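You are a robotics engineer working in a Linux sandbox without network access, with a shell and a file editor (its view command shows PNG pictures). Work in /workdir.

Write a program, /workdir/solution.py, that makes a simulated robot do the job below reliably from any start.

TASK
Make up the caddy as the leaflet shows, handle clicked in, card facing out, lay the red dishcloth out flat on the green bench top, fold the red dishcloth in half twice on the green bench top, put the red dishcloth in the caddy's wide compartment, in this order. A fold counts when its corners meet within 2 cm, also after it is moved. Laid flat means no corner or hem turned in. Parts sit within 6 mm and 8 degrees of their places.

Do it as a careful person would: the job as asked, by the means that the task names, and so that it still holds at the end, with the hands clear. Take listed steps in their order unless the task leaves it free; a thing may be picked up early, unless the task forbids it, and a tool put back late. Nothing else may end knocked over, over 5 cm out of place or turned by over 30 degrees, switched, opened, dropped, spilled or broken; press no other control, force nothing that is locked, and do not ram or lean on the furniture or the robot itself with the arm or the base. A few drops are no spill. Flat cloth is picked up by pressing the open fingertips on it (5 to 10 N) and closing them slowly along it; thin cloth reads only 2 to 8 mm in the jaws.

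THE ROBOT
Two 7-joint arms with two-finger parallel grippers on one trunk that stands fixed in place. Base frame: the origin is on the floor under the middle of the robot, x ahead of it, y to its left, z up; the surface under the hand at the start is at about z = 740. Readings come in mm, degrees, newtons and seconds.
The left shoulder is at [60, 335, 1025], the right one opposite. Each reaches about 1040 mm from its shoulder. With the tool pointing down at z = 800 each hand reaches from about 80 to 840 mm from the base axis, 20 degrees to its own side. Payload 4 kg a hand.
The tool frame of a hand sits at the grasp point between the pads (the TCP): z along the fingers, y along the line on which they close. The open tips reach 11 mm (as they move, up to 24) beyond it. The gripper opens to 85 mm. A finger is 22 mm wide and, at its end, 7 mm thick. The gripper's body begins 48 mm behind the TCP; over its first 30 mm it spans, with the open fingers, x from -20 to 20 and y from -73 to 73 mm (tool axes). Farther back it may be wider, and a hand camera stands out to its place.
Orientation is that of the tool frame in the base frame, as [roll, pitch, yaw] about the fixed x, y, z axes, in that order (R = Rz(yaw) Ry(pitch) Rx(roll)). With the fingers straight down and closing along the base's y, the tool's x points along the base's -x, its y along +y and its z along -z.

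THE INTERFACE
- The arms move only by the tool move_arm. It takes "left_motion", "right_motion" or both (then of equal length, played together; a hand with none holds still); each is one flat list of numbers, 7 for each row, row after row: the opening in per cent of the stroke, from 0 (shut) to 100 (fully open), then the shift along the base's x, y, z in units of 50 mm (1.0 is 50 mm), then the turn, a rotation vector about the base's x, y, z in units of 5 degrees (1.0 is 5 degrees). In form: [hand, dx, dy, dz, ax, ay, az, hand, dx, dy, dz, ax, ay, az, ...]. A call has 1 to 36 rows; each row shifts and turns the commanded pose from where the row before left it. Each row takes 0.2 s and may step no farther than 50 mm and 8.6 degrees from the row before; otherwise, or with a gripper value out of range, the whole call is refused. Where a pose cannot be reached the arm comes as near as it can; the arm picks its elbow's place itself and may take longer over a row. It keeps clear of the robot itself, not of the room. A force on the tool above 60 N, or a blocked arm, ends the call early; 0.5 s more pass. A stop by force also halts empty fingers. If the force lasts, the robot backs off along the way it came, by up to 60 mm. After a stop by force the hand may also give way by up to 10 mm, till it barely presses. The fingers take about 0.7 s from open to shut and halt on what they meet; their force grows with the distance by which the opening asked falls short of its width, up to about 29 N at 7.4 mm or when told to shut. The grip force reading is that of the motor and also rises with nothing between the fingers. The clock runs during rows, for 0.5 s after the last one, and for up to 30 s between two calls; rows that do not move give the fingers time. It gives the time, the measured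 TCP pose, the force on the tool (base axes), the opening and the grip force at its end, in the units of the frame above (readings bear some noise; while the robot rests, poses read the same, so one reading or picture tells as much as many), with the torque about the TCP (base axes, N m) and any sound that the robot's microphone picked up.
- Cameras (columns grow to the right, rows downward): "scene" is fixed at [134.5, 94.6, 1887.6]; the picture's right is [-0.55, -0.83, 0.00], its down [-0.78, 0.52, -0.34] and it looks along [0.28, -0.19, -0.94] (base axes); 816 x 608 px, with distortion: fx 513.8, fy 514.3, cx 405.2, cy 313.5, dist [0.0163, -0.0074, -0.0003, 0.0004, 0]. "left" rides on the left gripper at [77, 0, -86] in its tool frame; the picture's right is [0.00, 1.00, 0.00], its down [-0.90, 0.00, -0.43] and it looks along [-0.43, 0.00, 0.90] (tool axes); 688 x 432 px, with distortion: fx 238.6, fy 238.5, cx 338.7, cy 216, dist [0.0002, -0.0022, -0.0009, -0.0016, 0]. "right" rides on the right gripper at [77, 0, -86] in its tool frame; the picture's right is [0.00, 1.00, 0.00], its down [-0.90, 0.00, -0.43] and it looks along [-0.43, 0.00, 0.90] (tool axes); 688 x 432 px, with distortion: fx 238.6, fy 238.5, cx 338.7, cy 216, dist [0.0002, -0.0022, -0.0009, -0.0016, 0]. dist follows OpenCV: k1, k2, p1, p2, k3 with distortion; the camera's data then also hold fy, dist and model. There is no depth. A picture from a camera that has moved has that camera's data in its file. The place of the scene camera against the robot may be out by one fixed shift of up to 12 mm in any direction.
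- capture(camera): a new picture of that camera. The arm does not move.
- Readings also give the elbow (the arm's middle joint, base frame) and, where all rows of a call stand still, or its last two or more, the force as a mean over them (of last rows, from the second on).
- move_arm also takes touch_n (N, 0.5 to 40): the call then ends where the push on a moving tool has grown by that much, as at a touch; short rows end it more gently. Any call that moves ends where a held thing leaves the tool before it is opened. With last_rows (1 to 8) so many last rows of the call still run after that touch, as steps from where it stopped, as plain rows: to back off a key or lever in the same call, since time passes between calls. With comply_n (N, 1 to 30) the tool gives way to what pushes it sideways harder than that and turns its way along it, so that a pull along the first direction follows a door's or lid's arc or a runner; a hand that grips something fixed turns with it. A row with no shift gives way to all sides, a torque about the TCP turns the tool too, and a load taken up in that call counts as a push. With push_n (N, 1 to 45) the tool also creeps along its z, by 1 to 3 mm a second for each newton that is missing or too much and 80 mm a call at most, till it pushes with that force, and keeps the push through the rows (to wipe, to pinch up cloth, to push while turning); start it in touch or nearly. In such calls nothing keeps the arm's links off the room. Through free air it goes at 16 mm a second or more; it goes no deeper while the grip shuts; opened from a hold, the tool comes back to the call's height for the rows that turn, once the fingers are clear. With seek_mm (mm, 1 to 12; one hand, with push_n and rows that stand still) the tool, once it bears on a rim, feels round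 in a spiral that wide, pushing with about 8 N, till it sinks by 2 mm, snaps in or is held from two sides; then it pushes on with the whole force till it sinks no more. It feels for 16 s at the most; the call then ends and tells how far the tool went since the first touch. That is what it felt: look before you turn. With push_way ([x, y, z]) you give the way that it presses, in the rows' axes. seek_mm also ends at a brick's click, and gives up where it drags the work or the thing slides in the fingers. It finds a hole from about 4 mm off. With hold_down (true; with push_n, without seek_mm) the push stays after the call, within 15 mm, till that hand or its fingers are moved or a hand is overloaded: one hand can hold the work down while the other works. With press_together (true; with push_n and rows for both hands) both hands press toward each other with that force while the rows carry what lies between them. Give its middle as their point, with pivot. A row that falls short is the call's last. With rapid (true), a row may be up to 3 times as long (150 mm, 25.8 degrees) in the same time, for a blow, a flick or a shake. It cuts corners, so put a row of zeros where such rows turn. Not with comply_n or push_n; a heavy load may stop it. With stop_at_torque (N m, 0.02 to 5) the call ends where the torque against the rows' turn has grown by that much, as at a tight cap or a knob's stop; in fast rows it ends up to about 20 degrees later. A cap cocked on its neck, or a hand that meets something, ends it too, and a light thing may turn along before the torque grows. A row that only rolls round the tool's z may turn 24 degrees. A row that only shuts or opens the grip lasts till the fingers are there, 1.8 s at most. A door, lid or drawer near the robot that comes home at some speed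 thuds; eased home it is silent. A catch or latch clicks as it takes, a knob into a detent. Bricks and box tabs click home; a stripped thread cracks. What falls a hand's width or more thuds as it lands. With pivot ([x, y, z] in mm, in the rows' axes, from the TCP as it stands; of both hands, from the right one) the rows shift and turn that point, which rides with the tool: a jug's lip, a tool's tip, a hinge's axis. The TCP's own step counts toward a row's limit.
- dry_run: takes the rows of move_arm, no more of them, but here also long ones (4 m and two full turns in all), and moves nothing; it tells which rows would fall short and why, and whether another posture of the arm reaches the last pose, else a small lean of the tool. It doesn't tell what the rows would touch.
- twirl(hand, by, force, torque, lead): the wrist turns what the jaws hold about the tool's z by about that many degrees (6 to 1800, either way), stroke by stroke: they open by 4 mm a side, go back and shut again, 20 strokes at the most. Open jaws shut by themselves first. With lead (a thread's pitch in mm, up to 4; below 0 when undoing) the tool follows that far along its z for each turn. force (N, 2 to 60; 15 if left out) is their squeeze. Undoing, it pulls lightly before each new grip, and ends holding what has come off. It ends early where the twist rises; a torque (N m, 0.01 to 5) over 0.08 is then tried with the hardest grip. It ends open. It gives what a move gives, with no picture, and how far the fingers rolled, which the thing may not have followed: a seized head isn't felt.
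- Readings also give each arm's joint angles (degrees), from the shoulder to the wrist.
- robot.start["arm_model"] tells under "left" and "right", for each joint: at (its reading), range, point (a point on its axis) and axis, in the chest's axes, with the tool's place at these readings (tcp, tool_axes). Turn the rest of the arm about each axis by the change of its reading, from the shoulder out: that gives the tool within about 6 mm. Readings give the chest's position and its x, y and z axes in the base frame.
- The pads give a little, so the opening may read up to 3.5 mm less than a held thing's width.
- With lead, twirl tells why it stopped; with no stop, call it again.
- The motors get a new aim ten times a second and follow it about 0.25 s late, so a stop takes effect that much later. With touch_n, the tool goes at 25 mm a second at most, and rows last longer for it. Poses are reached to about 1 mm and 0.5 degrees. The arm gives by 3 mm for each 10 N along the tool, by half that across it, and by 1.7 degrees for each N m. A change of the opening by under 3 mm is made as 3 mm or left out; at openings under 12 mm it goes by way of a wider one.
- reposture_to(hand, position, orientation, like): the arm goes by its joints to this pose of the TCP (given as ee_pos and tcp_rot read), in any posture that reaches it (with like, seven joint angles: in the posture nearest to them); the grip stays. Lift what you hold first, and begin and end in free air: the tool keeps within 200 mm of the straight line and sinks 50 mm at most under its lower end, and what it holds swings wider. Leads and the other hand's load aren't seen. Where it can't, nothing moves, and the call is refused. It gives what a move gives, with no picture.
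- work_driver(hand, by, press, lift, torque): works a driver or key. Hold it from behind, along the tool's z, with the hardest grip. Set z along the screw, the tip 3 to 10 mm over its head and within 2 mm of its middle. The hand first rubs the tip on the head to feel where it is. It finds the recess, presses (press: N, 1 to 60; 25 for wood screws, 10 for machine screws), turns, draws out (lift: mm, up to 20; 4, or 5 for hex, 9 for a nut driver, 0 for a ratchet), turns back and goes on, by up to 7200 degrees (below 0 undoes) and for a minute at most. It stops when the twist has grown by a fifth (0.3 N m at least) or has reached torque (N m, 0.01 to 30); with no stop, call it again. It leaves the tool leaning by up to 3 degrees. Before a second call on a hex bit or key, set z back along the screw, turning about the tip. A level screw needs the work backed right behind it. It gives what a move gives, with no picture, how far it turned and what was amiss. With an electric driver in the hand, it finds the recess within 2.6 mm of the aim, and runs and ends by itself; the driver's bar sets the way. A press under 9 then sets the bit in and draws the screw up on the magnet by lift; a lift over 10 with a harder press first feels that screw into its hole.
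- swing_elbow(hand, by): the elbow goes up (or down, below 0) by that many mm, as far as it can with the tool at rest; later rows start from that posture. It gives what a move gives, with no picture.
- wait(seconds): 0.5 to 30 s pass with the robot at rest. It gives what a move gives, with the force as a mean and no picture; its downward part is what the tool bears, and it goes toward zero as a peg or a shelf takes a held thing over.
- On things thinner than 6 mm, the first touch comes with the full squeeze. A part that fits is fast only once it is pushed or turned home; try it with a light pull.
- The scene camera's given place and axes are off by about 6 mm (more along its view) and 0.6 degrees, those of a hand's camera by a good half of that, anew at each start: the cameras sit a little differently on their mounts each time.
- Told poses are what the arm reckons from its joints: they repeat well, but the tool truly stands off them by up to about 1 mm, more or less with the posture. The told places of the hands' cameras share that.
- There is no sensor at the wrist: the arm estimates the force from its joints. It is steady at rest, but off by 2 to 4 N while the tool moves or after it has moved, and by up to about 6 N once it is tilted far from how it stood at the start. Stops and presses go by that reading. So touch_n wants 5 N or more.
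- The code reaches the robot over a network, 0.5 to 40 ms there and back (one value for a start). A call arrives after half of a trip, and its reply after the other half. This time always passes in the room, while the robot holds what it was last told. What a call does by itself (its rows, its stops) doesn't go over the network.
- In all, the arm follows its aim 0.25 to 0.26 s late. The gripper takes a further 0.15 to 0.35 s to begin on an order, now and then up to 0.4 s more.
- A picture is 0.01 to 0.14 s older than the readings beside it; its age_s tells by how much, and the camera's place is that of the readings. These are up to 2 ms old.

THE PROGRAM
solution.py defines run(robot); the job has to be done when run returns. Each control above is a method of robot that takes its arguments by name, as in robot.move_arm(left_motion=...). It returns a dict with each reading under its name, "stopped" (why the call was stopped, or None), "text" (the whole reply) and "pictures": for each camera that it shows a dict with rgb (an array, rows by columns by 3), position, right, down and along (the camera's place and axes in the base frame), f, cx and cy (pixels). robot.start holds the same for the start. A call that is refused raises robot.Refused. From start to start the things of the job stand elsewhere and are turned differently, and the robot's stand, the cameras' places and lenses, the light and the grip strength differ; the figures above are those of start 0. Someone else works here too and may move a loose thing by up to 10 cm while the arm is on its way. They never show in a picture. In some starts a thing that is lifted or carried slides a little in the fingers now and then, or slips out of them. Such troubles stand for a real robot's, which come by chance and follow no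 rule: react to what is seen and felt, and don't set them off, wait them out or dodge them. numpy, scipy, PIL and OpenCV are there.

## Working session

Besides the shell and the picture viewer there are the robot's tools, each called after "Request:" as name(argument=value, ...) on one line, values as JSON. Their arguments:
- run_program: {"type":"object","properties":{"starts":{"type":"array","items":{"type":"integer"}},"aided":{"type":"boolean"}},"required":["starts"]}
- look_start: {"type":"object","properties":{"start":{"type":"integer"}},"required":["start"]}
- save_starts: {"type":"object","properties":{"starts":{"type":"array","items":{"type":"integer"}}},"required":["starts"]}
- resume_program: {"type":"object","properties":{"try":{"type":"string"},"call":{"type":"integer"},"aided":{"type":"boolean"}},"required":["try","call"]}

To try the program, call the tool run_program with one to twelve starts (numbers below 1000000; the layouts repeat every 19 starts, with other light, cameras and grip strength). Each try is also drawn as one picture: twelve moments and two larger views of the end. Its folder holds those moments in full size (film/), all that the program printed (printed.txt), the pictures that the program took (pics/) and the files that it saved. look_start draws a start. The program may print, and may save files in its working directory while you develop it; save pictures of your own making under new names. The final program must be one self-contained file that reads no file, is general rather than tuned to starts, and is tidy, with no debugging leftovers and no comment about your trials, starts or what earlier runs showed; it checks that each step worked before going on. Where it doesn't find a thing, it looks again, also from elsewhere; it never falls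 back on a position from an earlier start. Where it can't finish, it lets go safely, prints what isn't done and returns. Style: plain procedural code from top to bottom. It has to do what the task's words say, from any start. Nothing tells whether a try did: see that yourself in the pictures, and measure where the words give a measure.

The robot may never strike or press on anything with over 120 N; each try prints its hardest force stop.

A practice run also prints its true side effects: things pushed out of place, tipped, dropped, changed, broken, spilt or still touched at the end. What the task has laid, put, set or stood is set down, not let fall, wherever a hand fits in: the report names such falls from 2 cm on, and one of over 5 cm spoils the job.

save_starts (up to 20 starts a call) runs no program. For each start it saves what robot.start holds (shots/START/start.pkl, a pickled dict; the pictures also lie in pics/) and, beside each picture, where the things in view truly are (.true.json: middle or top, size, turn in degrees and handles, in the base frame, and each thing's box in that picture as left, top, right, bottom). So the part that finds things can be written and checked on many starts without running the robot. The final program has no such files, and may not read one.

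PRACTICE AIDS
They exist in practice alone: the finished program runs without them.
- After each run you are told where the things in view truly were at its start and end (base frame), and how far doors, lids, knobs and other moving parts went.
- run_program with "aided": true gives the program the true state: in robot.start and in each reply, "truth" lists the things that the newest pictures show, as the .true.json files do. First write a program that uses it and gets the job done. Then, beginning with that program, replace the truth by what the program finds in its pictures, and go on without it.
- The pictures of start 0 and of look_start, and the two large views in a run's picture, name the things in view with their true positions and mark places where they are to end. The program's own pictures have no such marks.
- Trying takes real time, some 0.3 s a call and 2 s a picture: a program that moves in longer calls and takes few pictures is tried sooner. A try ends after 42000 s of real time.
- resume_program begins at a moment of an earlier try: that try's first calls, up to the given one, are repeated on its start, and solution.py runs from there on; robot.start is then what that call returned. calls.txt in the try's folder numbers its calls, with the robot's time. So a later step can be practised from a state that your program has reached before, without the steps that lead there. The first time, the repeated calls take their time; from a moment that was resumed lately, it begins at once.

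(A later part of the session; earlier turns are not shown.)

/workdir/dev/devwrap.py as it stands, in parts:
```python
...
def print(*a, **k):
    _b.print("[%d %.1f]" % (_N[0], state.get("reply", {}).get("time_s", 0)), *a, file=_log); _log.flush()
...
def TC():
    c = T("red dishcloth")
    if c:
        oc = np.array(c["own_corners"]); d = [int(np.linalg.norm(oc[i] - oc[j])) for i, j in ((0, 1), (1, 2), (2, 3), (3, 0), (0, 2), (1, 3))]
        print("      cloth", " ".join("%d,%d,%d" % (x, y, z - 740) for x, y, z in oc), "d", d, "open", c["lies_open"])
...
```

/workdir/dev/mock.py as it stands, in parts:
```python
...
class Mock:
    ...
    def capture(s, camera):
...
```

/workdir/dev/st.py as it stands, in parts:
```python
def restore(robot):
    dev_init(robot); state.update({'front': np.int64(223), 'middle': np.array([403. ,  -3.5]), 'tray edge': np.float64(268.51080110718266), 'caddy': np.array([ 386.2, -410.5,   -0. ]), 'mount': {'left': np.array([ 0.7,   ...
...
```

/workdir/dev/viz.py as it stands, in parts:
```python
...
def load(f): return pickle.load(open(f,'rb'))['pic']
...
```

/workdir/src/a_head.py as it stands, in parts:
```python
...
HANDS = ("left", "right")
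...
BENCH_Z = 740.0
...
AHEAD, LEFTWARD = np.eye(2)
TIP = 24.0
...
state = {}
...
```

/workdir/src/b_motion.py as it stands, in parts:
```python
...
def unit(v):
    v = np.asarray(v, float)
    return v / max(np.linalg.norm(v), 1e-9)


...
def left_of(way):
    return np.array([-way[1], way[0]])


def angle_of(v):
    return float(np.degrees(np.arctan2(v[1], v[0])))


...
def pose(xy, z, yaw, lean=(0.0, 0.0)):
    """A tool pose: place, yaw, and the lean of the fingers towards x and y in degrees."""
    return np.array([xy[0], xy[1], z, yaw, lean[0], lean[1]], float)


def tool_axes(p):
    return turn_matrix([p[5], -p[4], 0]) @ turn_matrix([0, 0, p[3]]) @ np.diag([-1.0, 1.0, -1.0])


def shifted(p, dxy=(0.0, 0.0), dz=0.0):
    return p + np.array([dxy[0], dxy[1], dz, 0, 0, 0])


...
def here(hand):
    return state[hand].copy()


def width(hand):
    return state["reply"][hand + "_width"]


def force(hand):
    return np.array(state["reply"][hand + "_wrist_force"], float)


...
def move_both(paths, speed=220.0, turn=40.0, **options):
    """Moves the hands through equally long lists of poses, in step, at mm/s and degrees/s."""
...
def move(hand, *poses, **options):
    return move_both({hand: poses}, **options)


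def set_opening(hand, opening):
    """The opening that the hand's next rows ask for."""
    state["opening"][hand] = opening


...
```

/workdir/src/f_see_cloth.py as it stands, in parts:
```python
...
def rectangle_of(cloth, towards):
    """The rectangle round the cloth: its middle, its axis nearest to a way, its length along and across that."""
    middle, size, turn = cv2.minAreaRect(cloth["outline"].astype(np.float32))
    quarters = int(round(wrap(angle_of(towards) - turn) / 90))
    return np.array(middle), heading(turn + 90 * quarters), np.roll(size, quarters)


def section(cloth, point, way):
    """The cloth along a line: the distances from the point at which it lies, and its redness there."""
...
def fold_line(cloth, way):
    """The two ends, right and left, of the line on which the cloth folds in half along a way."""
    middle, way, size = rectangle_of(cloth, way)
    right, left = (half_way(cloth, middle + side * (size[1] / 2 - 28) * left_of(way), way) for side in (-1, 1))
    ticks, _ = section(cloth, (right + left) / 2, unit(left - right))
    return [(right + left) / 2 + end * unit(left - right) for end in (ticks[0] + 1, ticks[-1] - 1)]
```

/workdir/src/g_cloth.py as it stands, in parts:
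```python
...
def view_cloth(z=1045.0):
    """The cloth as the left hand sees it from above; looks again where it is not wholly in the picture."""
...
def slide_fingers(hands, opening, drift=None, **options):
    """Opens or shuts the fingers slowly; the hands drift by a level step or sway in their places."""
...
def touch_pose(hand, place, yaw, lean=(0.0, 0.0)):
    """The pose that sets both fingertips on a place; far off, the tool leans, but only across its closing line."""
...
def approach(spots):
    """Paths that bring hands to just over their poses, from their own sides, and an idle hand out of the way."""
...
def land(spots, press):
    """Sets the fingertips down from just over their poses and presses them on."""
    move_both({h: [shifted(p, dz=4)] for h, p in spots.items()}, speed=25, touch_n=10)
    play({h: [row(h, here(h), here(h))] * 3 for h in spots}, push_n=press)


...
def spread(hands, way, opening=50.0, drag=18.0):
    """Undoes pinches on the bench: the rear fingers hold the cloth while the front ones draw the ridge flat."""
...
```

```bash
cd /workdir; cat src/f_see_cloth.py; cat dev/e22.py dev/e23.py dev/e18.py
```

```text
# ---------------------------------------------------------------- seeing the cloth

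def disc(radius):
    return cv2.getStructuringElement(cv2.MORPH_ELLIPSE, (2 * radius + 1, 2 * radius + 1))


def cloth_colours(picture):
    """Each pixel's redness against the bench, and whether it belongs to the cloth."""
    rgb = cv2.GaussianBlur(picture["rgb"].astype(np.float32), (0, 0), 0.7) + 4
    redness = np.log(rgb[..., 0] / rgb[..., 1])
    blueness = np.log(rgb[..., 2] / rgb[..., 1])
    bench = (redness < -0.03) & (redness > -0.4) & (rgb[..., 1] > 60)
    bench_red, bench_blue = (np.median(c[bench]) if bench.any() else 0.0 for c in (redness, blueness))
    redness, blueness = redness - bench_red, blueness - bench_blue
    red = (redness > 0.6) & (blueness > -0.2 * redness + 0.02) & (rgb[..., 0] > 50)
    red = cv2.morphologyEx(red.astype(np.uint8), cv2.MORPH_OPEN, disc(1))
    pale = (redness > 0.18) & (blueness > -0.06 - 0.3 * redness) & (rgb[..., 0] > 60)
    mask = (red > 0) | (pale & (cv2.dilate(red, disc(14)) > 0))
    return redness, mask.astype(np.float32)


def see_cloth(picture, middle, z=BENCH_Z + 2, half=320):
    """The cloth from above: its outline, its whole red checks and those of its own corners that lie clear."""
    redness, mask = (plan_view(picture, image, middle, half, z) for image in cloth_colours(picture))
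    mask = cv2.morphologyEx((mask > 0.5).astype(np.uint8), cv2.MORPH_CLOSE, disc(6))
    found = cv2.findContours(cv2.morphologyEx(mask, cv2.MORPH_OPEN, disc(1)), cv2.RETR_EXTERNAL, cv2.CHAIN_APPROX_NONE)[0]
    if not found or max(map(cv2.contourArea, found)) < 2500:
        return None
    contour = max(found, key=cv2.contourArea)
    mask = cv2.fillPoly(np.zeros_like(mask), [contour], 1)
    origin = np.asarray(middle[:2], float) - half
    cloth = {"outline": contour[::-1, 0] + origin, "mask": mask, "redness": redness, "origin": origin,
             "area": float(mask.sum()), "middle": np.argwhere(mask).mean(0)[::-1] + origin}
    red = (redness > np.mean(np.percentile(redness[mask > 0], [15, 70]))) & (mask > 0)
    red = cv2.morphologyEx(red.astype(np.uint8), cv2.MORPH_OPEN, disc(2))
    quads = [quad_of(c[:, 0] + origin) for c in cv2.findContours(red, cv2.RETR_EXTERNAL, cv2.CHAIN_APPROX_NONE)[0]]
    cloth["checks"] = [quad for quad in quads if quad is not None]
    corners = [corner for quad in cloth["checks"] for corner in own_corners(cloth, quad)]
    cloth["corners"] = sorted((c for c in corners if c["flaw"] < 13 and in_view(picture, c["tip"] - 10 * c["inward"])),
                              key=lambda corner: corner["flaw"])
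    cloth["whole"] = in_view(picture, cloth["outline"])
    cloth["all corners"] = corners
    return cloth


def in_view(picture, points):
    points = np.atleast_2d(points)
    column, line = project(picture, np.column_stack([points, np.full(len(points), BENCH_Z)])).T
    return bool(np.all((np.abs(column - picture["cx"]) < 325) & (line > 4) & (line < picture["free rows"] + 4)))


def fit_line(points):
    middle = points.mean(0)
    return middle, np.linalg.svd(points - middle, full_matrices=False)[2][0]


def crossing(line, other_line):
    (a, way_a), (b, way_b) = line, other_line
    return a + way_a * np.linalg.lstsq(np.stack([way_a, -way_b], 1), b - a, rcond=None)[0][0]


def quad_of(points):
    """The four corners of a red patch, anticlockwise, if it is a whole check."""
    middle, size, turn = cv2.minAreaRect(points.astype(np.float32))
    if min(size) < 0.7 * CHECK or max(size) > 1.35 * CHECK:
        return None
    bearing = np.degrees(np.arctan2(*(points - middle).T[::-1]))
    sides = [points[np.abs(wrap(bearing - turn - 90 * k)) < 33] for k in range(4)]
    if min(map(len, sides)) < 5:
        return None
    lines = [fit_line(side) for side in sides]
    quad = np.array([crossing(lines[k - 1], lines[k]) for k in range(4)])
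    stray = [abs(cv2.pointPolygonTest(quad.astype(np.float32), tuple(p), True)) for p in points[::4]]
    return quad if np.mean(stray) < 1.3 else None


def read_at(cloth, name, points):
    """The values of one of the cloth's maps at places on the bench."""
    at = np.clip(np.round(points - cloth["origin"]).astype(int), 0, len(cloth[name]) - 1)
    return cloth[name][at[..., 1], at[..., 0]]


def own_corners(cloth, quad):
    """The corners of a check at which the cloth ends on two sides, just as the weave's pattern does."""
    beyond = np.arange(0.5, 24)
    ends = []
    for k in range(4):
        a, b = quad[k - 1], quad[k]
        outward = unit(a + b - quad[k - 2] - quad[k - 3])
        cover = read_at(cloth, "mask", np.linspace(a, b, 12)[1:-1, None] + beyond[:, None] * outward)
        ends.append(min(((cover != (beyond < hem + 1)).sum(1).mean(), hem) for hem in (1.0, STRIPE)))
    corners = []
    for k in range(4):
        (miss_a, hem_a), (miss_b, hem_b) = ends[k], ends[(k + 1) % 4]
        edges = [quad[k - 1] - quad[k], quad[(k + 1) % 4] - quad[k]]
        ways = [unit(edge) for edge in edges]
        flaw = miss_a + miss_b + 12 * abs(ways[0] @ ways[1]) + sum(abs(np.linalg.norm(e) - CHECK) for e in edges) / 2
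        if max(miss_a, miss_b) < 5:
            corners.append({"tip": quad[k] - hem_b * ways[0] - hem_a * ways[1], "ways": ways, "flaw": flaw,
                            "inward": unit(ways[0] + ways[1]), "pale": [hem_a == STRIPE, hem_b == STRIPE]})
    return corners


def tip_of(cloth, way=None):
    """The outline's outermost point, along a way if one is given, and the way from it into the cloth."""
    offsets = cloth["outline"] - cloth["middle"]
    tip = cloth["outline"][np.argmax(np.linalg.norm(offsets, axis=1) if way is None else offsets @ way)]
    points = np.argwhere(cloth["mask"])[:, ::-1] + cloth["origin"] - tip
    return {"tip": tip, "inward": unit(points[np.linalg.norm(points, axis=1) < 70].mean(0))}


def free_hem(cloth, corner):
    """Of the two hems at a corner the one that lies free farther: that length, its way, and the way into the cloth."""
    hems = []
    for way, into in (corner["ways"], corner["ways"][::-1]):
        line = corner["tip"] + np.arange(20, 140)[:, None] * way
        free = read_at(cloth, "mask", line + 8 * into) > read_at(cloth, "mask", line - 8 * into)
        hems.append((20 + np.argmin(np.append(free, False)), way, into))
    return max(hems, key=lambda hem: hem[0])


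def border_of(cloth):
    """The outline at every millimetre: its points, their ways along, and how well these agree with the weave."""
    points = gaussian_filter(cloth["outline"], (2, 0), mode="wrap")
    travelled = np.cumsum(np.linalg.norm(points - np.roll(points, 1, 0), axis=1))
    points = np.stack([np.interp(np.arange(travelled[-1]), travelled, axis) for axis in points.T], 1)
    ways = np.array([unit(step) for step in np.roll(points, -14, 0) - np.roll(points, 14, 0)])
    along_y, along_x = np.gradient(cv2.GaussianBlur(cloth["redness"], (0, 0), 1.5))
    slope = (along_x + 1j * along_y) * cv2.erode(cloth["mask"], disc(6))
    cloth["weave"] = gaussian_filter(slope ** 4 / (np.abs(slope) ** 2 + 1e-9), 12) / (gaussian_filter(np.abs(slope) ** 2, 12) + 1e-9)
    weave = read_at(cloth, "weave", points + 18 * left_of(ways.T).T)
    return points, ways, (weave / (ways @ [1, 1j]) ** 4).real


def hems_of(cloth):
    """The long, smooth pieces of the outline that run with the weave, each with a pinch near either end."""
    points, ways, agreement = border_of(cloth)
    bend = 1 - np.sum(np.roll(ways, 14, 0) * np.roll(ways, -14, 0), 1)
    bend = gaussian_filter(bend, 3, mode="wrap")
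    breaks = np.flatnonzero((bend > 0.42) & (bend > np.roll(bend, 1)) & (bend >= np.roll(bend, -1)))
    hems = []
    for first, last in zip(breaks, np.roll(breaks, -1)):
        piece = (first + np.arange((last - first - 1) % len(points) + 2)) % len(points)
        gains = np.where(np.minimum(np.arange(len(piece)), np.arange(len(piece))[::-1]) < 16, 0.2, agreement[piece] - 0.05)
        total = np.cumsum(gains)
        end = np.argmax(total - np.minimum.accumulate(total))
        piece = piece[np.argmin(total[:end + 1]):end + 1]
        if not 150 < len(piece) < 1.15 * SIDE or agreement[piece].mean() < 0.25:
            continue
        pinches = [pinch_by_hem(cloth, points[piece[::sign]], sign) for sign in (1, -1)]
        if None not in pinches and np.linalg.norm(pinches[0]["place"] - pinches[1]["place"]) > 112:
            hems.append({"pinches": pinches, "into": left_of(unit(points[piece[-1]] - points[piece[0]])),
                         "length": min(len(piece) + 8, SIDE) - sum(pinch["inset"] for pinch in pinches),
                         "worth": len(piece) * (0.6 + 0.5 * agreement[piece].mean()) + 35 * sum(p["corner"] for p in pinches)})
    return hems


def pinch_by_hem(cloth, run, sign):
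    """The first place along a piece of outline where both fingers stand on the cloth and leave a flap outside."""
    for corner in cloth["corners"]:
        if np.linalg.norm(corner["tip"] - run[0]) < 22:
            into, along = sorted(corner["ways"], key=lambda way: way @ (run[60] - run[10]))
            into = unit(into + sign * left_of(unit(run[80] - run[10])))
            return {"place": corner["tip"] + 15 * along + 39 * into, "into": into, "inset": 15, "corner": True}
    for inset in range(15, 70, 3):
        along = unit(run[inset + 45] - run[max(inset - 15, 12)])
        into = sign * left_of(along)
        soles = run[inset] + np.arange(14, 68)[:, None, None] * into + np.array([-12, 0, 12])[:, None] * along
        if read_at(cloth, "mask", soles).all():
            return {"place": run[inset] + 39 * into, "into": into, "inset": inset, "corner": False}
    return None


def place_by_tail(cloth, tip):
    """A place at the outline a hand's breadth from a tip, on the side that looks most like a hem, and the way along."""
    points, ways, agreement = border_of(cloth)
    sides = [(np.argmin(np.linalg.norm(points - tip, axis=1)) + sign * np.arange(50, 111)) % len(points) for sign in (1, -1)]
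    k = max(sides, key=lambda side: agreement[side].mean() + ways[side[8]] @ ways[side[-8]])[30]
    return points[k] + 15 * left_of(ways[k]), ways[k]


def flaws_of(cloth):
    """The corners of the rectangle round the cloth at which none of its own lies clear, with their ways inward."""
    middle, way, size = rectangle_of(cloth, AHEAD)
    tips = [middle + a * size[0] / 2 * way + b * size[1] / 2 * left_of(way) for a in (-1, 1) for b in (-1, 1)]
    return [{"tip": tip, "inward": unit(middle - tip)} for tip in tips
            if all(np.linalg.norm(tip - corner["tip"]) > 25 for corner in cloth["corners"])]


def lies_flat(cloth):
    """Whether all four corners lie clear, a whole side's length from each other, with the whole cloth between them."""
    tips = np.array([corner["tip"] for corner in cloth["corners"]]).reshape(-1, 2)
    sides = [np.linalg.norm(a - b) for k, a in enumerate(tips) for b in tips[:k]]
    print("flat?", np.sort(sides), len(cloth["checks"]))
    return len(tips) == 4 and min(sides) > SIDE - 12 and cloth["area"] > 0.975 * SIDE ** 2


def rectangle_of(cloth, towards):
    """The rectangle round the cloth: its middle, its axis nearest to a way, its length along and across that."""
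    middle, size, turn = cv2.minAreaRect(cloth["outline"].astype(np.float32))
    quarters = int(round(wrap(angle_of(towards) - turn) / 90))
    return np.array(middle), heading(turn + 90 * quarters), np.roll(size, quarters)


def section(cloth, point, way):
    """The cloth along a line: the distances from the point at which it lies, and its redness there."""
    ticks = np.arange(-220, 221)
    band = point + ticks[:, None, None] * way + np.arange(-7, 8)[:, None] * left_of(way)
    inside = np.flatnonzero(read_at(cloth, "mask", band).mean(1) > 0.5)
    if len(inside) < 60:
        raise Setback("the dishcloth does not lie as expected")
    span = slice(inside[0], inside[-1] + 1)
    return ticks[span], read_at(cloth, "redness", band).mean(1)[span]


def half_way(cloth, point, way):
    """The weave's middle on a line across the cloth; it borders the fourth stripe from the pale hem."""
    ticks, redness = section(cloth, point, way)
    sign = 1 if redness[3:9].mean() < redness[-9:-3].mean() else -1
    near = np.abs(ticks - ticks.mean() - sign * STRIPE / 2) < 22
    paleness = np.clip((redness[near].max() + redness[near].min()) / 2 - redness[near], 0, None)
    return point + way * (np.average(ticks[near], weights=paleness) - sign * STRIPE / 2)


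def fold_line(cloth, way):
    """The two ends, right and left, of the line on which the cloth folds in half along a way."""
    middle, way, size = rectangle_of(cloth, way)
    right, left = (half_way(cloth, middle + side * (size[1] / 2 - 28) * left_of(way), way) for side in (-1, 1))
    ticks, _ = section(cloth, (right + left) / 2, unit(left - right))
    return [(right + left) / 2 + end * unit(left - right) for end in (ticks[0] + 1, ticks[-1] - 1)]
def turn_over(cloth, way):
    """way: towards the corner's hem"""
    middle, way, size = rectangle_of(cloth, way)
    line = middle - (size[0] / 2 - 95) * way
    across = left_of(way) * np.sign(way[0])
    ticks = section(cloth, line, across)[0]
    ends = {"left": line + (ticks[-1] - 15) * across, "right": line + (ticks[0] + 15) * across}
    pinch({h: touch_pose(h, ends[h], angle_of(across) + 90 + 90 * SIDE_OF[h]) for h in HANDS})
    way = AHEAD * np.sign(way[0])
    lay(abreast(laying_place() + 92 * way, hand_span()), way, [(-245, 965, 0), (-190, 935, 0), (-30, 800, 10), (0, 772, 12)])
    release(HANDS, way, 28)
    state["cloth"] = laying_place()
def stroke(cloth, tip):
    middle, way, size = rectangle_of(cloth, LEFTWARD)
    hand = "left" if (tip - middle) @ way > 0 else "right"
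    out = SIDE_OF[hand] * way
    into = left_of(way) * np.sign((middle - tip) @ left_of(way))
    spots = {h: touch_pose(h, tip + 15 * into - back * out, 90 + angle_of(way)) for h, back in ((hand, 85), (other(hand), 255))}
    for h in HANDS: set_opening(h, 0)
    move_both(approach(spots)); land(spots, 4); TC()
    for k in range(2):
        move_both({hand: [shifted(here(hand), 55 * out)], other(hand): [here(other(hand))]}, speed=45, push_n=4)
        print([(here(h), force(h)) for h in HANDS]); TC()
    move_both({h: [shifted(here(h), dz=100)] for h in HANDS}, speed=150); TC()
def dev_main(robot):
    restore(robot)
    cloth = view_cloth(); TC()
    turn_over(cloth, AHEAD)
    cloth = view_cloth(); TC()
    middle, way, size = rectangle_of(cloth, AHEAD)
    stroke(cloth, middle - size[0] / 2 * way + size[1] / 2 * left_of(way))
    cloth = view_cloth(); TC()
    lay_by_hem(cloth, -AHEAD)
    view_cloth(); TC()
def pinch_across(right, left, **options):
    along = unit(left - right)
    yaw = angle_of(along)
    pinch({"left": touch_pose("left", left - 13 * along, yaw + 180, -10 * along),
           "right": touch_pose("right", right + INSET * along, yaw)}, **options)
    return np.linalg.norm((here("left") - here("right"))[:2]) - 2
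def fold_second(cloth):
    span = pinch_across(*fold_line(cloth, AHEAD), opening=OPEN, press=PRESS); TC()
    end = np.array([state["front"] + 270, cloth["middle"][1] + 6])
    grips = abreast(end, span, 0); grips["left"][5] = -10
    lay(grips, AHEAD, [(-230, 915, 0), (-230, TOP, 0), ], 130)
    play({h: [[0] * 7] * 4 for h in HANDS}); TC()
    play({h: [[0, dx / 50, 0, dz / 50, 0, 0, 0] for dx, dz in ROWS] for h in HANDS}, rapid=True); print(here("left"), width("left"), width("right")); TC()
    release(HANDS, AHEAD); TC()
    state["cloth"] = end - 55 * AHEAD
def dev_main(robot):
    restore(robot)
    cloth = view_cloth(); TC()
    fold_second(cloth)
OPEN, TOP, PRESS, INSET = 46, 903, 10, 28
ROWS = [(100, -28), (65, -40), (35, -35), (20, -20), (10, -7)]
def dev_main(robot):
    dev_init(robot)
    edge = survey_bench()
    front = state["front"]
    bring_caddy(np.array([front + 165, min(edge - 215, state["caddy"][1] - 40), 0]), BY_CHANNEL, [front + 155, min(state["caddy"][1] - 40, edge - 215)])
    go_to("right", rest_pose("right"))
    state["caddy"] = calibrate("left", state["caddy"])
    park_caddy(BY_POCKET); print("STATE", {k: state[k] for k in ("front", "middle", "tray edge", "caddy", "mount")})
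    fold_cloth()
```

```bash
cd /workdir; cat src/e_assembly.py; cat dev/build.py dev/devwrap.py dev/st.py 2>/dev/null; ls dev runs
```

```text
# ---------------------------------------------------------------- moving the caddy

def survey(hand, name, foot, near, turn):
    """Finds a large thing from high above its side of the bench; gives its place and the picture."""
    for shift in ((0, 0), (50, 0), (-40, 80), (0, -100)):
        picture = look(hand, [*(near[:2] + shift), BENCH_Z], 1080, 180)
        place = spot(picture, name, foot, near, 220, turn)
        if place is not None:
            return place, picture
    raise Trouble(f"the {name} is not to be seen")


def slide_caddy(path, hold):
    """Slides the caddy over the bench top with the right hand, from the first place of a path to its last."""
    point, z, wide = hold
    steps = [p for a, b in zip(path, path[1:]) for p in np.linspace(a, b, 2 + int(abs(b[2] - a[2]) / 10))]
    turn = min(range(-810, 811, 180),
               key=lambda t: max(abs(p[2] + t - easy_yaw("right", on(p, point))) for p in steps))
    poses = [pose(on(p, point), z + 2, p[2] + turn) for p in steps]
    set_opening("right", min(85, wide + 25))
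    go_to("right", shifted(poses[0], dz=42), 950)
    move("right", shifted(poses[0], dz=-2), touch_n=10)
    grip("right", 0)
    print("caddy grip", width("right"), here("right") - poses[0])
    if abs(width("right") - wide) < 4:
        move("right", *poses, speed=120, turn=30)
        move("right", shifted(poses[-1], dz=-2))
    grip("right", min(85, wide + 25))
    move("right", shifted(here("right"), dz=50))
    travel("right", at_height(here("right"), 950))


def bring_caddy(goal, hold, turn_at=None):
    """Brings the caddy to a place, turning it clear of the cloth, and checks that it stands there."""
    for _ in range(4):
        caddy = state["caddy"] = locate("right", "caddy", BENCH_Z, state["caddy"])
        goal = np.append(goal[:2], caddy[2] + wrap(goal[2] - caddy[2]))
        if np.linalg.norm((goal - caddy)[:2]) < 15 and abs(goal[2] - caddy[2]) < 4:
            caddy[2] = wrap(caddy[2])
            return
        turning = turn_at is not None and abs(goal[2] - caddy[2]) > 10
        detour = [np.append(turn_at, caddy[2]), np.append(turn_at, goal[2])] if turning else []
        slide_caddy([caddy, *detour, goal], hold)
        state["caddy"] = goal
    raise Trouble("the caddy could not be moved")


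def heap_edge(picture):
    """How far to the right the cloth reaches."""
    cloth = see_cloth(picture, [state["front"] + 230, 30])
    if cloth is None:
        raise Trouble("the dishcloth is not to be seen")
    print("heap", cloth["outline"].min(0), cloth["outline"].max(0))
    state["cloth"] = cloth["middle"]
    return cloth["outline"][:, 1].min()


def set_caddy_beside_cloth(edge, yaw, hold):
    """Stands the caddy at a yaw just clear of the cloth, where the left arm reaches it; gives the cloth's edge."""
    front = state["front"]
    for _ in range(3):
        turn_at = [front + 155, min(state["caddy"][1] - 40, edge - 215)]
        bring_caddy(np.array([front + 150, edge - 180, yaw]), hold, turn_at)
        edge = heap_edge(look("right", [front + 220, edge - 130, BENCH_Z], 1080, 180))
        if edge - state["caddy"][1] > 160:
            go_to("right", rest_pose("right"))
            return edge
    raise Trouble("the dishcloth does not come clear of the caddy")


# ---------------------------------------------------------------- making up the caddy

def hold_pose(name, place, foot, lean):
    """The left hand's pose when it holds a part that stands at a place."""
    part = PARTS[name]
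    xy = on(place, part["tips"])
    yaw = nearest_yaw("left", xy, place[2] + part["turn"], 360, easy_yaw("left", xy))
    p = pose(xy, foot + part["tips"][2], yaw, -lean * heading(yaw))
    p[:3] -= TIP * tool_axes(p)[:, 2]
    return p


def home_of(name, seen=False):
    """A part's place in the caddy and the height of its foot; if seen, from a new look at what takes it."""
    base = "insert" if name in HOLES else "caddy"
    if seen:
        state[base] = locate("left", base, CADDY_Z if name in HOLES else BENCH_Z, state[base])
    home = PARTS[name]["home"]
    return np.append(on(state[base], home), state[base][2]), CADDY_Z + home[2]


def lean_for(name, place):
    """The lean of the grip that suits the arm both where the part stands and over its place in the caddy."""
    def strain(lean):
        near = stretch_of("left", hold_pose(name, place, TRAY_Z, lean))
        far = stretch_of("left", shifted(hold_pose(name, *home_of(name), lean), dz=60))
        return abs(lean - PARTS[name]["lean"]) + max(0, 250 - near) + max(0, far - 688)
    return min(range(-25, 31), key=strain)


def carry_height(name):
    return CLEAR_Z + PARTS[name]["tips"][2] + TIP


def let_go_of(name):
    grip("left", PARTS[name]["width"] + 14)
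    move("left", shifted(here("left"), dz=35), speed=80)
    travel("left", at_height(here("left"), 940))


def pick_up(name, p):
    """Grips a part and lifts it clear; tells whether it is in the jaws."""
    wide = PARTS[name]["width"]
    set_opening("left", min(85, wide + 22))
    go_to("left", shifted(p, dz=35))
    move("left", p, touch_n=8)
    grip("left", 0)
    print("grip", name, width("left"), here("left") - p)
    if abs(width("left") - wide) > 4 or width("left") < 0.3 or here("left")[2] > p[2] + 6:
        grip("left", min(85, wide + 22))
        travel("left", at_height(here("left"), 940))
        return False
    state["holds"]["left"] = wide / 3
    move("left", shifted(p, dz=35), speed=60)
    travel("left", at_height(p, carry_height(name)))
    return True


def lower_into_seat(name, p):
    """Lowers a held part into its seat, feeling round for it where it meets the rim; tells whether it went in."""
    depth = PARTS[name]["depth"]
    go_to("left", shifted(p, dz=depth + 25), carry_height(name))
    if name in HOLES:
        shifts = [d * heading(p[3] + angle) for d, angle in ((0, 0), (2, 0), (2, 180), (2, 90), (2, 270), (4, 0), (4, 180))]
    else:
        way = heading(p[3] + (0 if name in ("insert", "pad") else 90))
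        shifts = [d * way for d in ((0, 2) if name == "insert" else (0, 1.5, -1.5, 3, -3))]
    for shift in shifts:
        aim = shifted(p, shift)
        move("left", shifted(aim, dz=depth + 12), speed=60)
        move("left", shifted(aim, dz=-3), speed=15, touch_n=6)
        print("seat", name, here("left") - p, force("left"), TRUE(name))
        if here("left")[2] < p[2] + depth - 12:
            return True
        move("left", at_height(here("left"), p[2] + depth + 12), speed=60)
    return False


def click_in():
    """Pushes the handle down, harder each time, until its catches are heard to take."""
    for _ in range(4):
        if not state["clicked"]:
            move("left", shifted(here("left"), dz=-10), speed=10, touch_n=12)
            print("push", here("left"), force("left"), state["clicked"])
    return state["clicked"]


def set_back(name, p):
    go_to("left", shifted(p, dz=45), carry_height(name))
    move("left", shifted(p, dz=-2), speed=20, touch_n=6)
    let_go_of(name)


def install(name):
    """Takes a part from the tray to its place; one that slips or will not go in is found and gripped anew."""
    print("=====", name)
    x, y, turn = PARTS[name]["tray"]
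    place = np.append(on(state["tray"], (x, y)), state["tray"][2] + turn)
    for _ in range(6):
        place = locate("left", name, TRAY_Z, place)
        lean = lean_for(name, place)
        source = hold_pose(name, place, TRAY_Z, lean)
        state["clicked"] = False
        try:
            if not pick_up(name, source):
                continue
            home, foot = home_of(name, seen=True)
            if not lower_into_seat(name, hold_pose(name, home, foot, lean)) or (name == "handle" and not click_in()):
                set_back(name, source)
                continue
        except Slipped:
            print("SLIPPED", here("left"), TRUE(name))
            place[:2] += (here("left") - source)[:2]
            grip("left", PARTS[name]["width"] + 14)
            continue
        let_go_of(name)
        print("home", name, "lean", lean, TRUE(name))
        if name != "insert":
            return
        place = state["insert"] = locate("left", name, foot, home)
        if np.linalg.norm((place - home)[:2]) < 6:
            return
    raise Trouble(f"the {name} does not go into its place")


def survey_bench():
    """Finds the tray, the caddy, the bench's edges and the cloth; gives how far to the right the cloth reaches."""
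    for hand in HANDS:
        ready_arm(hand)
    state["tray"], _ = survey("left", "insert", TRAY_Z, np.array([470.0, 380.0, 0.0]), 40)
    caddy, picture = survey("right", "caddy", BENCH_Z, np.array([480.0, -230.0, 0.0]), 180)
    state["caddy"] = calibrate("right", caddy)
    picture = remounted(picture, state["mount"]["right"])
    state["front"], state["right end"] = bench_corner(picture)
    print("bench", state["front"], state["right end"])
    return heap_edge(picture)


def park_caddy(hold):
    """Stands the caddy at the right end of the bench and notes the room that is then free for the cloth."""
    go_to("left", rest_pose("left"))
    bring_caddy(np.array([state["front"] + 165, max(state["right end"] + 130, -460), 0]), hold)
    state["tray edge"] = on(state["tray"], [(95, -110), (-195, -110)])[:, 1].min()
    state["middle"] = np.array([state["front"] + 180, (state["tray edge"] + state["caddy"][1] + 135) / 2])


def make_up_caddy():
    edge = set_caddy_beside_cloth(survey_bench(), -90, BY_CHANNEL)
    state["caddy"] = calibrate("left", state["caddy"])
    for name in PARTS:
        if name == "pad":
            go_to("left", rest_pose("left"))
            set_caddy_beside_cloth(edge, 0, BY_POCKET)
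        install(name)
    park_caddy(BY_POCKET)
import sys, glob
src = ''.join(open(f).read() for f in sorted(glob.glob('/workdir/src/*.py')))
if len(sys.argv) > 1:
    src = src.replace('def run(robot):', 'def real_run(robot):') + open('/workdir/dev/devwrap.py').read() + open('/workdir/dev/common.py').read() + ''.join(open(a).read() for a in sys.argv[1:])
compile(src, 'solution.py', 'exec')
open('/workdir/solution.py', 'w').write(src)


# ======== dev ========
import time as _time, pickle as _pickle, builtins as _b, sys as _sys
np.set_printoptions(precision=1, suppress=True, linewidth=220)
_log = open("log.txt", "w")
def print(*a, **k):
    _b.print("[%d %.1f]" % (_N[0], state.get("reply", {}).get("time_s", 0)), *a, file=_log); _log.flush()
_N = [0]; _REC = []
class _Proxy:
    def __init__(s, r): s.r = r; s.start = r.start; s.Refused = r.Refused; s.truth = {t["name"]: t for t in r.start.get("truth", [])}
    def __getattr__(s, name):
        f = getattr(s.r, name)
        def call(**kw):
            out = f(**kw); _N[0] += 1
            for t in out.get("truth", []) or []: s.truth[t["name"]] = t
            rec = {k: v for k, v in out.items() if k not in ("pictures",)}
            rec.update(call=name, n=_N[0], kw=kw, wall=_time.time(), who=[fr.f_code.co_name for fr in _frames()])
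            if name == "capture":
                p = dict(out["pictures"][kw["camera"]]); cv2.imwrite("p%03d.png" % _N[0], np.ascontiguousarray(p.pop("rgb")[:, :, ::-1])); rec["pic"] = p
            with open("rec.pkl", "ab") as fh: _pickle.dump(rec, fh)
            if out.get("stopped") and "as was asked" not in out["stopped"]: print("STOP", out["stopped"][:110])
            return out
        return call
def _frames():
    f = _sys._getframe(2); o = []
    while f and len(o) < 7: o.append(f); f = f.f_back
    return o
def T(name): return state["robot"].truth.get(name)
def TC():
    c = T("red dishcloth")
    if c:
        oc = np.array(c["own_corners"]); d = [int(np.linalg.norm(oc[i] - oc[j])) for i, j in ((0, 1), (1, 2), (2, 3), (3, 0), (0, 2), (1, 3))]
        print("      cloth", " ".join("%d,%d,%d" % (x, y, z - 740) for x, y, z in oc), "d", d, "open", c["lies_open"])
def SHOW(cloth):
    if cloth is None: return print("   see: nothing")
    c = T("red dishcloth"); oc = np.array(c["own_corners"]) if c else np.zeros((4, 3))
    def who(k): d = np.linalg.norm(oc[:, :2] - k["tip"], axis=1); return "%d:%.0f/f%.0f" % (d.argmin(), d.min(), k["flaw"])
    print("   see: area %.2f" % (cloth["area"] / SIDE ** 2), "whole" if cloth["whole"] else "CUT", [who(k) for k in cloth["all corners"]], "open", c and c["lies_open"])
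def dev_init(robot):
    state.update(robot=robot, holds={}, mount={c: np.zeros(6) for c in ('left', 'right', 'scene')}, opening={h: (robot.start[h + "_width"] if robot.start[h + "_grasp_force"] < 8 else 0) for h in HANDS}); note(robot.start)
def run(robot):
    import traceback
    try: dev_main(_Proxy(robot))
    except Exception: print(traceback.format_exc()); _b.print("EXC", traceback.format_exc()[-300:])
NAMES = {"insert": "white caddy insert", "handle": "teal caddy handle", "brush": "pot brush", "tub": "scouring powder tub", "bottle": "dish gel bottle", "card": "combo price card", "pad": "green scouring pad", "caddy": "teal caddy", "tray": "caddy parts tray"}
def tplace(name):
    t = T(NAMES[name])
    if not t: return np.full(3, np.nan)
    p = np.array([*t["centre"][:2], t["yaw"]], float)
    if name == "caddy":
        w = T("caddy's wide compartment"); p[:2] = on(p, (0, -11.5))
        if w: p[:2] = (p[:2] + on(np.array([*w["top"][:2], p[2]]), (-50, 0))) / 2
    return p
def ERR(name, place):
    d = place - tplace(name); d[2] = wrap(d[2]); return d
def TRUE(name):
    t = T(NAMES[name])
    if not t: return None
    c = tplace("caddy"); d = tplace(name) - c
    return np.array([d[:2] @ heading(c[2]), d[:2] @ heading(c[2] + 90), wrap(d[2])]), t["tilt"], t["foot_top_z"]

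def restore(robot):
    dev_init(robot); state.update({'front': np.int64(223), 'middle': np.array([403. ,  -3.5]), 'tray edge': np.float64(268.51080110718266), 'caddy': np.array([ 386.2, -410.5,   -0. ]), 'mount': {'left': np.array([ 0.7,  0.3, -7.5, -0.2, -0.5, -0.3]), 'right': np.array([ 3.5, -2. , -2.5,  0.5, -0.2,  0.4]), 'scene': np.array([0., 0., 0., 0., 0., 0.])}}); state["cloth"] = np.array([404.0, 63.0])
def OC(): return np.array(T("red dishcloth")["own_corners"])
dev:
build.py
c_fit.npy
calls.py
cl.py
common.py
cv.py
cz.py
devwrap.py
e1.py
e10.py
e11.py
e12.py
e13.py
e14.py
e15.py
e16.py
e17.py
e17m.py
e18.py
e18m.py
e19.py
e2.py
e20.py
e21.py
e22.py
e23.py
e3.py
e4.py
e5.py
e6.py
e7.py
e8.py
e9.py
ed.py
lib0.py
m1.py
m2.py
m3.py
m4.py
mkstate.py
mock.py
mounts.pkl
old_see.py
pm.py
pp.py
raw.py
sm.py
st.py
t_fit.npy
tc.py
v1.py
v2.py
v3.py
v4.py
v5.py
viz.py

runs:
002_start0
003_start2
004_start2
005_start1
005_start11
005_start6
006_start1
006_start11
006_start6
007_start1
007_start11
007_start16
007_start6
008_start1
008_start11
008_start16
008_start6
009_start1
009_start12
009_start14
009_start3
009_start6
009_start8
010_start6
011_start1
012_start6
013_start6
014_start6
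015_start6
016_start6
017_start6
018_start6
019_start6
020_start6
021_start12
021_start18
021_start3
021_start8
022_start10
022_start13
022_start18
022_start8
023_start0
023_start1
023_start12
023_start16
023_start17
023_start2
023_start5
023_start8
024_start0
024_start10
024_start12
024_start18
024_start3
024_start8
025_start8
026_start0
026_start1
026_start10
026_start12
026_start14
026_start16
026_start18
026_start2
026_start3
026_start5
026_start6
026_start8
027_start10
028_start10
029_start10
030_start6
031_start6
```

```bash
cd /workdir
cat > dev/e24.py <<'E'
def snap(hand="right"):
    state["robot"].capture(camera=hand)
def staged(place, yaw, lean, opening, press, stages=(34, 22, 10, 0)):
    spots = {"right": touch_pose("right", place, yaw, lean)}
    set_opening("right", opening)
    move_both(approach(spots))
    land(spots, press); snap(); print("landed", here("right"), force("right"))
    for w in stages:
        slide_fingers(["right"], w, None, push_n=press); snap(); print(w, here("right"), force("right"), width("right")); TC()
    move("right", shifted(spots["right"], dz=24), speed=60); snap(); print(width("right")); TC()
    move("right", shifted(spots["right"], dz=55), speed=60); snap(); print(width("right")); TC()
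def dev_main(robot):
    restore(robot)
    cloth = view_cloth(); TC()
    right, left = fold_line(cloth, AHEAD)
    along = unit(left - right)
    staged(right + 28 * along, angle_of(along), 5 * along, 46, 6)
E
python dev/build.py dev/st.py dev/e24.py; cat dev/pm.py; cat dev/tc.py; python - <<'E'
import pickle
f=open('/workdir/runs/031_start6/rec.pkl','rb')
r=None
while True:
    try: x=pickle.load(f)
    except EOFError: break
    for t in x.get('truth') or []:
        if t['name']=='red dishcloth': r=t
print(r)
E
```

```text
"""pm.py cols scale run:n[:crop] ..."""
import sys; sys.path.insert(0,'/workdir')
from dev.viz import *
ims=[]
for a in sys.argv[3:]:
    run,ns=a.split(':')[:2]; run='runs/'+run.replace('_','_start')
    for n in ns.split(','):
        im=cv2.imread('%s/p%03d.png'%(run,int(n)))
        if len(a.split(':'))>2: x0,y0,x1,y1=map(int,a.split(':')[2].split(',')); im=np.ascontiguousarray(im[y0:y1,x0:x1])
        ims.append(label(im,a.split(':')[0]+' '+n))
sheet(ims,int(sys.argv[1]),s=float(sys.argv[2]))
import sys; sys.path.insert(0,'/workdir')
from dev.viz import *
for a in sys.argv[1:]:
  run,rg=a.split(':'); lo,hi=map(int,rg.split('-')); print(run)
  for r in recs('runs/'+run.replace('_','_start')):
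    c=tr(r,'red dishcloth')
    if lo<=r['n']<=hi and c and r['call'] not in ('capture','dry_run'):
        hs=[h for h in('left','right') if h+'_motion' in r['kw'] and r[h+'_ee_pos'][2]<990]
        print(r['n'],'%.0f'%r['time_s'],[w for w in r['who'] if w not in('play','move_both','move','travel')][0],*['%s %d,%d,%d w%.0f'%(h[0],*r[h+'_ee_pos'],r[h+'_width']) for h in hs],'|'," ".join("%d,%d,%d" % (x, y, z - 740) for x, y, z in c['own_corners']),'top',c['top_z']-740)
{'name': 'red dishcloth', 'centre': [427.0, 73.0, 748.0], 'corners': [[364.0, -11.0, 741.0], [506.0, -7.0, 758.0], [503.0, 129.0, 759.0], [368.0, 163.0, 754.0]], 'top_z': 770.0, 'own_corners': [[374.0, 60.0, 741.0], [315.0, 80.0, 741.0], [364.0, -11.0, 741.0], [417.0, -34.0, 741.0]], 'lies_open': 0.32}
```

Request:
resume_program(try="026_start6", call=138, aided=true)

```text
start 6: the program ran to its end; ended at 330 s after 18 calls; force stops 0; side effects: dishcloth is still touched; picture: runs/032_start6/film.png
truly, at the start (base frame, mm): teal caddy middle [437.0, -378.0, 760.0], turned -128.0 degrees; white caddy insert middle [452.0, 388.0, 771.0], turned -4.0 degrees; dish gel bottle middle [357.0, 467.0, 810.0], turned -94.0 degrees; scouring powder tub middle [352.0, 395.0, 796.0], turned -94.0 degrees; pot brush middle [347.0, 323.0, 790.0], turned -94.0 degrees; combo price card middle [289.0, 450.0, 773.0], turned -94.0 degrees; green scouring pad middle [280.0, 338.0, 771.0], turned -94.0 degrees; teal caddy handle middle [517.0, 383.0, 811.0], turned -4.0 degrees; red dishcloth middle [434.0, 63.0, 759.0], its own corners [[385.0, 143.0, 741.0], [371.0, 28.0, 756.0], [403.0, -5.0, 752.0], [533.0, 85.0, 741.0]], 27% lying open; green bench top top [620.0, 65.0, 740.0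], turned 90.0 degrees; caddy's wide compartment top [397.0, -410.0, 744.0], turned -128.0 degrees; caddy leaflet middle [694.0, 124.0, 873.0], turned -89.0 degrees; caddy parts tray middle [402.0, 391.0, 755.0], turned -94.0 degrees
truly, at the end (base frame, mm): teal caddy middle [388.0, -399.0, 760.0], turned 0.0 degrees; white caddy insert middle [452.0, 388.0, 771.0], turned -4.0 degrees; dish gel bottle middle [357.0, 467.0, 810.0], turned -94.0 degrees; scouring powder tub middle [352.0, 395.0, 796.0], turned -94.0 degrees; pot brush middle [347.0, 323.0, 790.0], turned -94.0 degrees; combo price card middle [289.0, 450.0, 773.0], turned -94.0 degrees; green scouring pad middle [280.0, 338.0, 771.0], turned -94.0 degrees; teal caddy handle middle [517.0, 383.0, 811.0], turned -4.0 degrees; red dishcloth middle [405.0, 45.0, 751.0], its own corners [[536.0, -19.0, 741.0], [278.0, -29.0, 741.0], [317.0, -57.0, 744.0], [512.0, -35.0, 750.0]], 47% lying open; green bench top top [620.0, 65.0, 740.0], turned 90.0 degrees; caddy's wide compartment top [438.0, -410.0, 744.0], turned 0.0 degrees; caddy parts tray middle [402.0, 391.0, 755.0], turned -94.0 degrees; caddy leaflet middle [694.0, 124.0, 873.0], turned -89.0 degrees; yellow t-shirt middle [748.0, 460.0, 772.0], its own corners (two of the hem, then the upper outer ends) [[669.0, 455.0, 741.0], [741.0, 463.0, 741.0], [797.0, 361.0, 741.0], [693.0, 537.0, 741.0]], the middle of its top edge [832.0, 437.0, 745.0], 20% lying open
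```

```bash
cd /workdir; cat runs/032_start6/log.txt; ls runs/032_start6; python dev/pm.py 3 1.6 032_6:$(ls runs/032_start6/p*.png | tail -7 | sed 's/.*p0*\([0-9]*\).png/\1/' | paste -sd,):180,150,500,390
```

```text
[2 314.9]    see: area 0.54 whole ['1:145/f7', '0:144/f3', '2:5/f12', '3:2/f4'] open 0.52
[2 314.9]       cloth 550,-3,1 257,-2,1 258,-8,1 551,-9,11 d [293, 6, 293, 11, 292, 294] open 0.52
[6 322.3] landed [405.4  16.2 764.8  89.8   0.    4.9] [ 1.3 -0.6  5.6]
[8 323.9] 34 [403.8  17.  766.5  89.9   0.    4.9] [1.3 1.  6.6] 33.2
[8 323.9]       cloth 543,-8,1 263,-6,1 265,-12,1 543,-14,12 d [280, 6, 278, 12, 278, 280] open 0.51
[10 325.4] 22 [402.6  17.2 767.6  89.8   0.    5.1] [3.1 0.6 6.3] 21.6
[10 325.4]       cloth 540,-11,1 268,-13,1 270,-19,1 535,-19,11 d [272, 6, 265, 13, 270, 267] open 0.49
[12 327.0] 10 [400.2  15.8 767.8  89.7   0.    5.3] [2.5 0.3 5.2] 8.4
[12 327.0]       cloth 535,-17,1 274,-20,1 276,-26,1 525,-28,11 d [261, 6, 249, 17, 259, 251] open 0.47
[14 328.3] 0 [399.6  16.6 768.1  89.8   0.    5. ] [1.5 0.4 6.9] 4.0
[14 328.3]       cloth 532,-21,1 274,-21,1 277,-26,1 521,-31,11 d [258, 5, 244, 17, 255, 247] open 0.47
[16 329.3] 2.8
[16 329.3]       cloth 535,-19,1 277,-29,1 298,-48,1 526,-30,10 d [258, 28, 228, 16, 238, 249] open 0.48
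[18 330.4] 2.8
[18 330.4]       cloth 536,-19,1 278,-29,1 317,-57,4 512,-35,10 d [258, 48, 196, 30, 222, 234] open 0.47
calls.txt
film
film.png
log.txt
p002.png
p006.png
p008.png
p010.png
p012.png
p014.png
p016.png
p018.png
pics
printed.txt
rec.pkl
solution.py
```

View /workdir/pics/a.png

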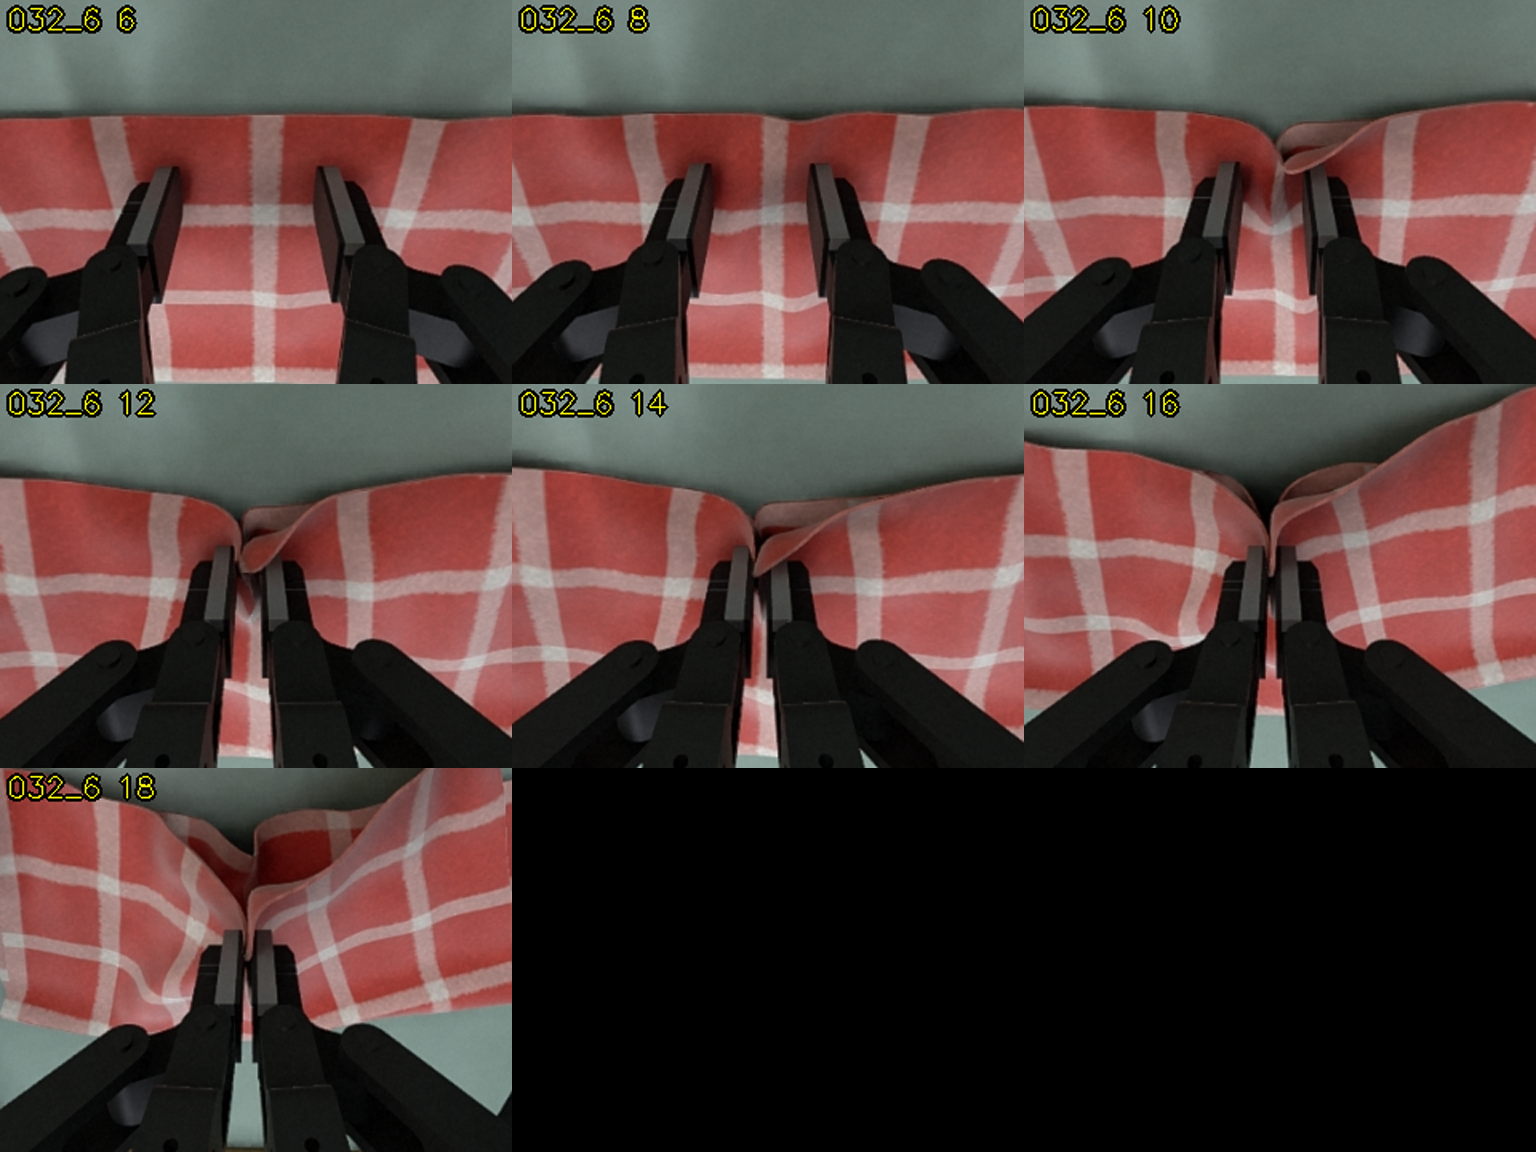

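```bash
cd /workdir
cat > dev/e25.py <<'E'
def snap(*hands):
    for hand in hands or ["right"]: state["robot"].capture(camera=hand)
def dev_main(robot):
    restore(robot)
    cloth = view_cloth(); TC()
    middle, way, size = rectangle_of(cloth, AHEAD)
    across = left_of(way)
    ticks = section(cloth, middle, way)[0]
    far, near = middle + (ticks[-1] - 1) * way, middle + (ticks[0] + 1) * way
    t = section(cloth, far - 25 * way, across)[0]
    centre = far + (GAP - OPEN / 2) * way
    yaw = angle_of(across)
    spots = {"left": pose(centre + (t[-1] - 14) * across, BENCH_Z + TIP, yaw + 180, -LEAN * way - 4 * across),
             "right": pose(centre + (t[0] + 17) * across, BENCH_Z + TIP, yaw, -LEAN * way + 4 * across)}
    spots = {h: shifted(p, -18 * tool_axes(p)[:2, 2]) for h, p in spots.items()}
    for h in HANDS: set_opening(h, OPEN)
    move_both(approach(spots))
    land(spots, PRESS); snap(); print("landed", [(here(h), force(h)) for h in HANDS])
    last = OPEN
    for w in (OPEN // 2, 0):
        slide_fingers(HANDS, w, -DRIFT * way * (last - w) / OPEN, push_n=PRESS); last = w
        snap(); print(w, [(here(h), force(h), width(h)) for h in HANDS]); TC()
    base = {h: here(h) for h in HANDS}
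    tip = (centre - DRIFT * way)
    reach = (tip - near) @ way - FLAP
    def at(share, z, lean):
        out = {}
        for h in HANDS:
            p = base[h].copy(); t0 = p[:3] + TIP * tool_axes(p)[:, 2]
            p[4:] += (LEAN + lean) * way
            p[:3] = np.array([*(t0[:2] - share * reach * way), BENCH_Z + z]) - TIP * tool_axes(p)[:, 2]
            out[h] = [p]
        return out
    move_both(at(0.08, 35, -LEAN), speed=60); snap("right", "left"); print([width(h) for h in HANDS]); TC()
    move_both(at(0.3, 85, 5), speed=100); TC()
    move_both(at(0.55, 95, 20), speed=100); snap(); TC()
    move_both(at(0.8, 60, 35), speed=100); snap(); TC()
    move_both(at(1, 12, 45), speed=80); snap(); print([(here(h), width(h)) for h in HANDS]); TC()
    for h in HANDS: set_opening(h, 16)
    move_both({h: [shifted(here(h), -way * d, d * 0.3) for d in (2, 4, 6, 8)] for h in HANDS}, speed=12); snap(); TC()
    move_both({h: [shifted(here(h), -way * 25, 8), shifted(here(h), -way * 35, 90)] for h in HANDS}, speed=100); TC()
    state["cloth"] = near + 70 * way
    view_cloth(960); TC()
OPEN, GAP, LEAN, PRESS, DRIFT, FLAP = 40, 6, 5, 5, 4, 18
E
python dev/build.py dev/st.py dev/e25.py
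```

```text
(no output)
```

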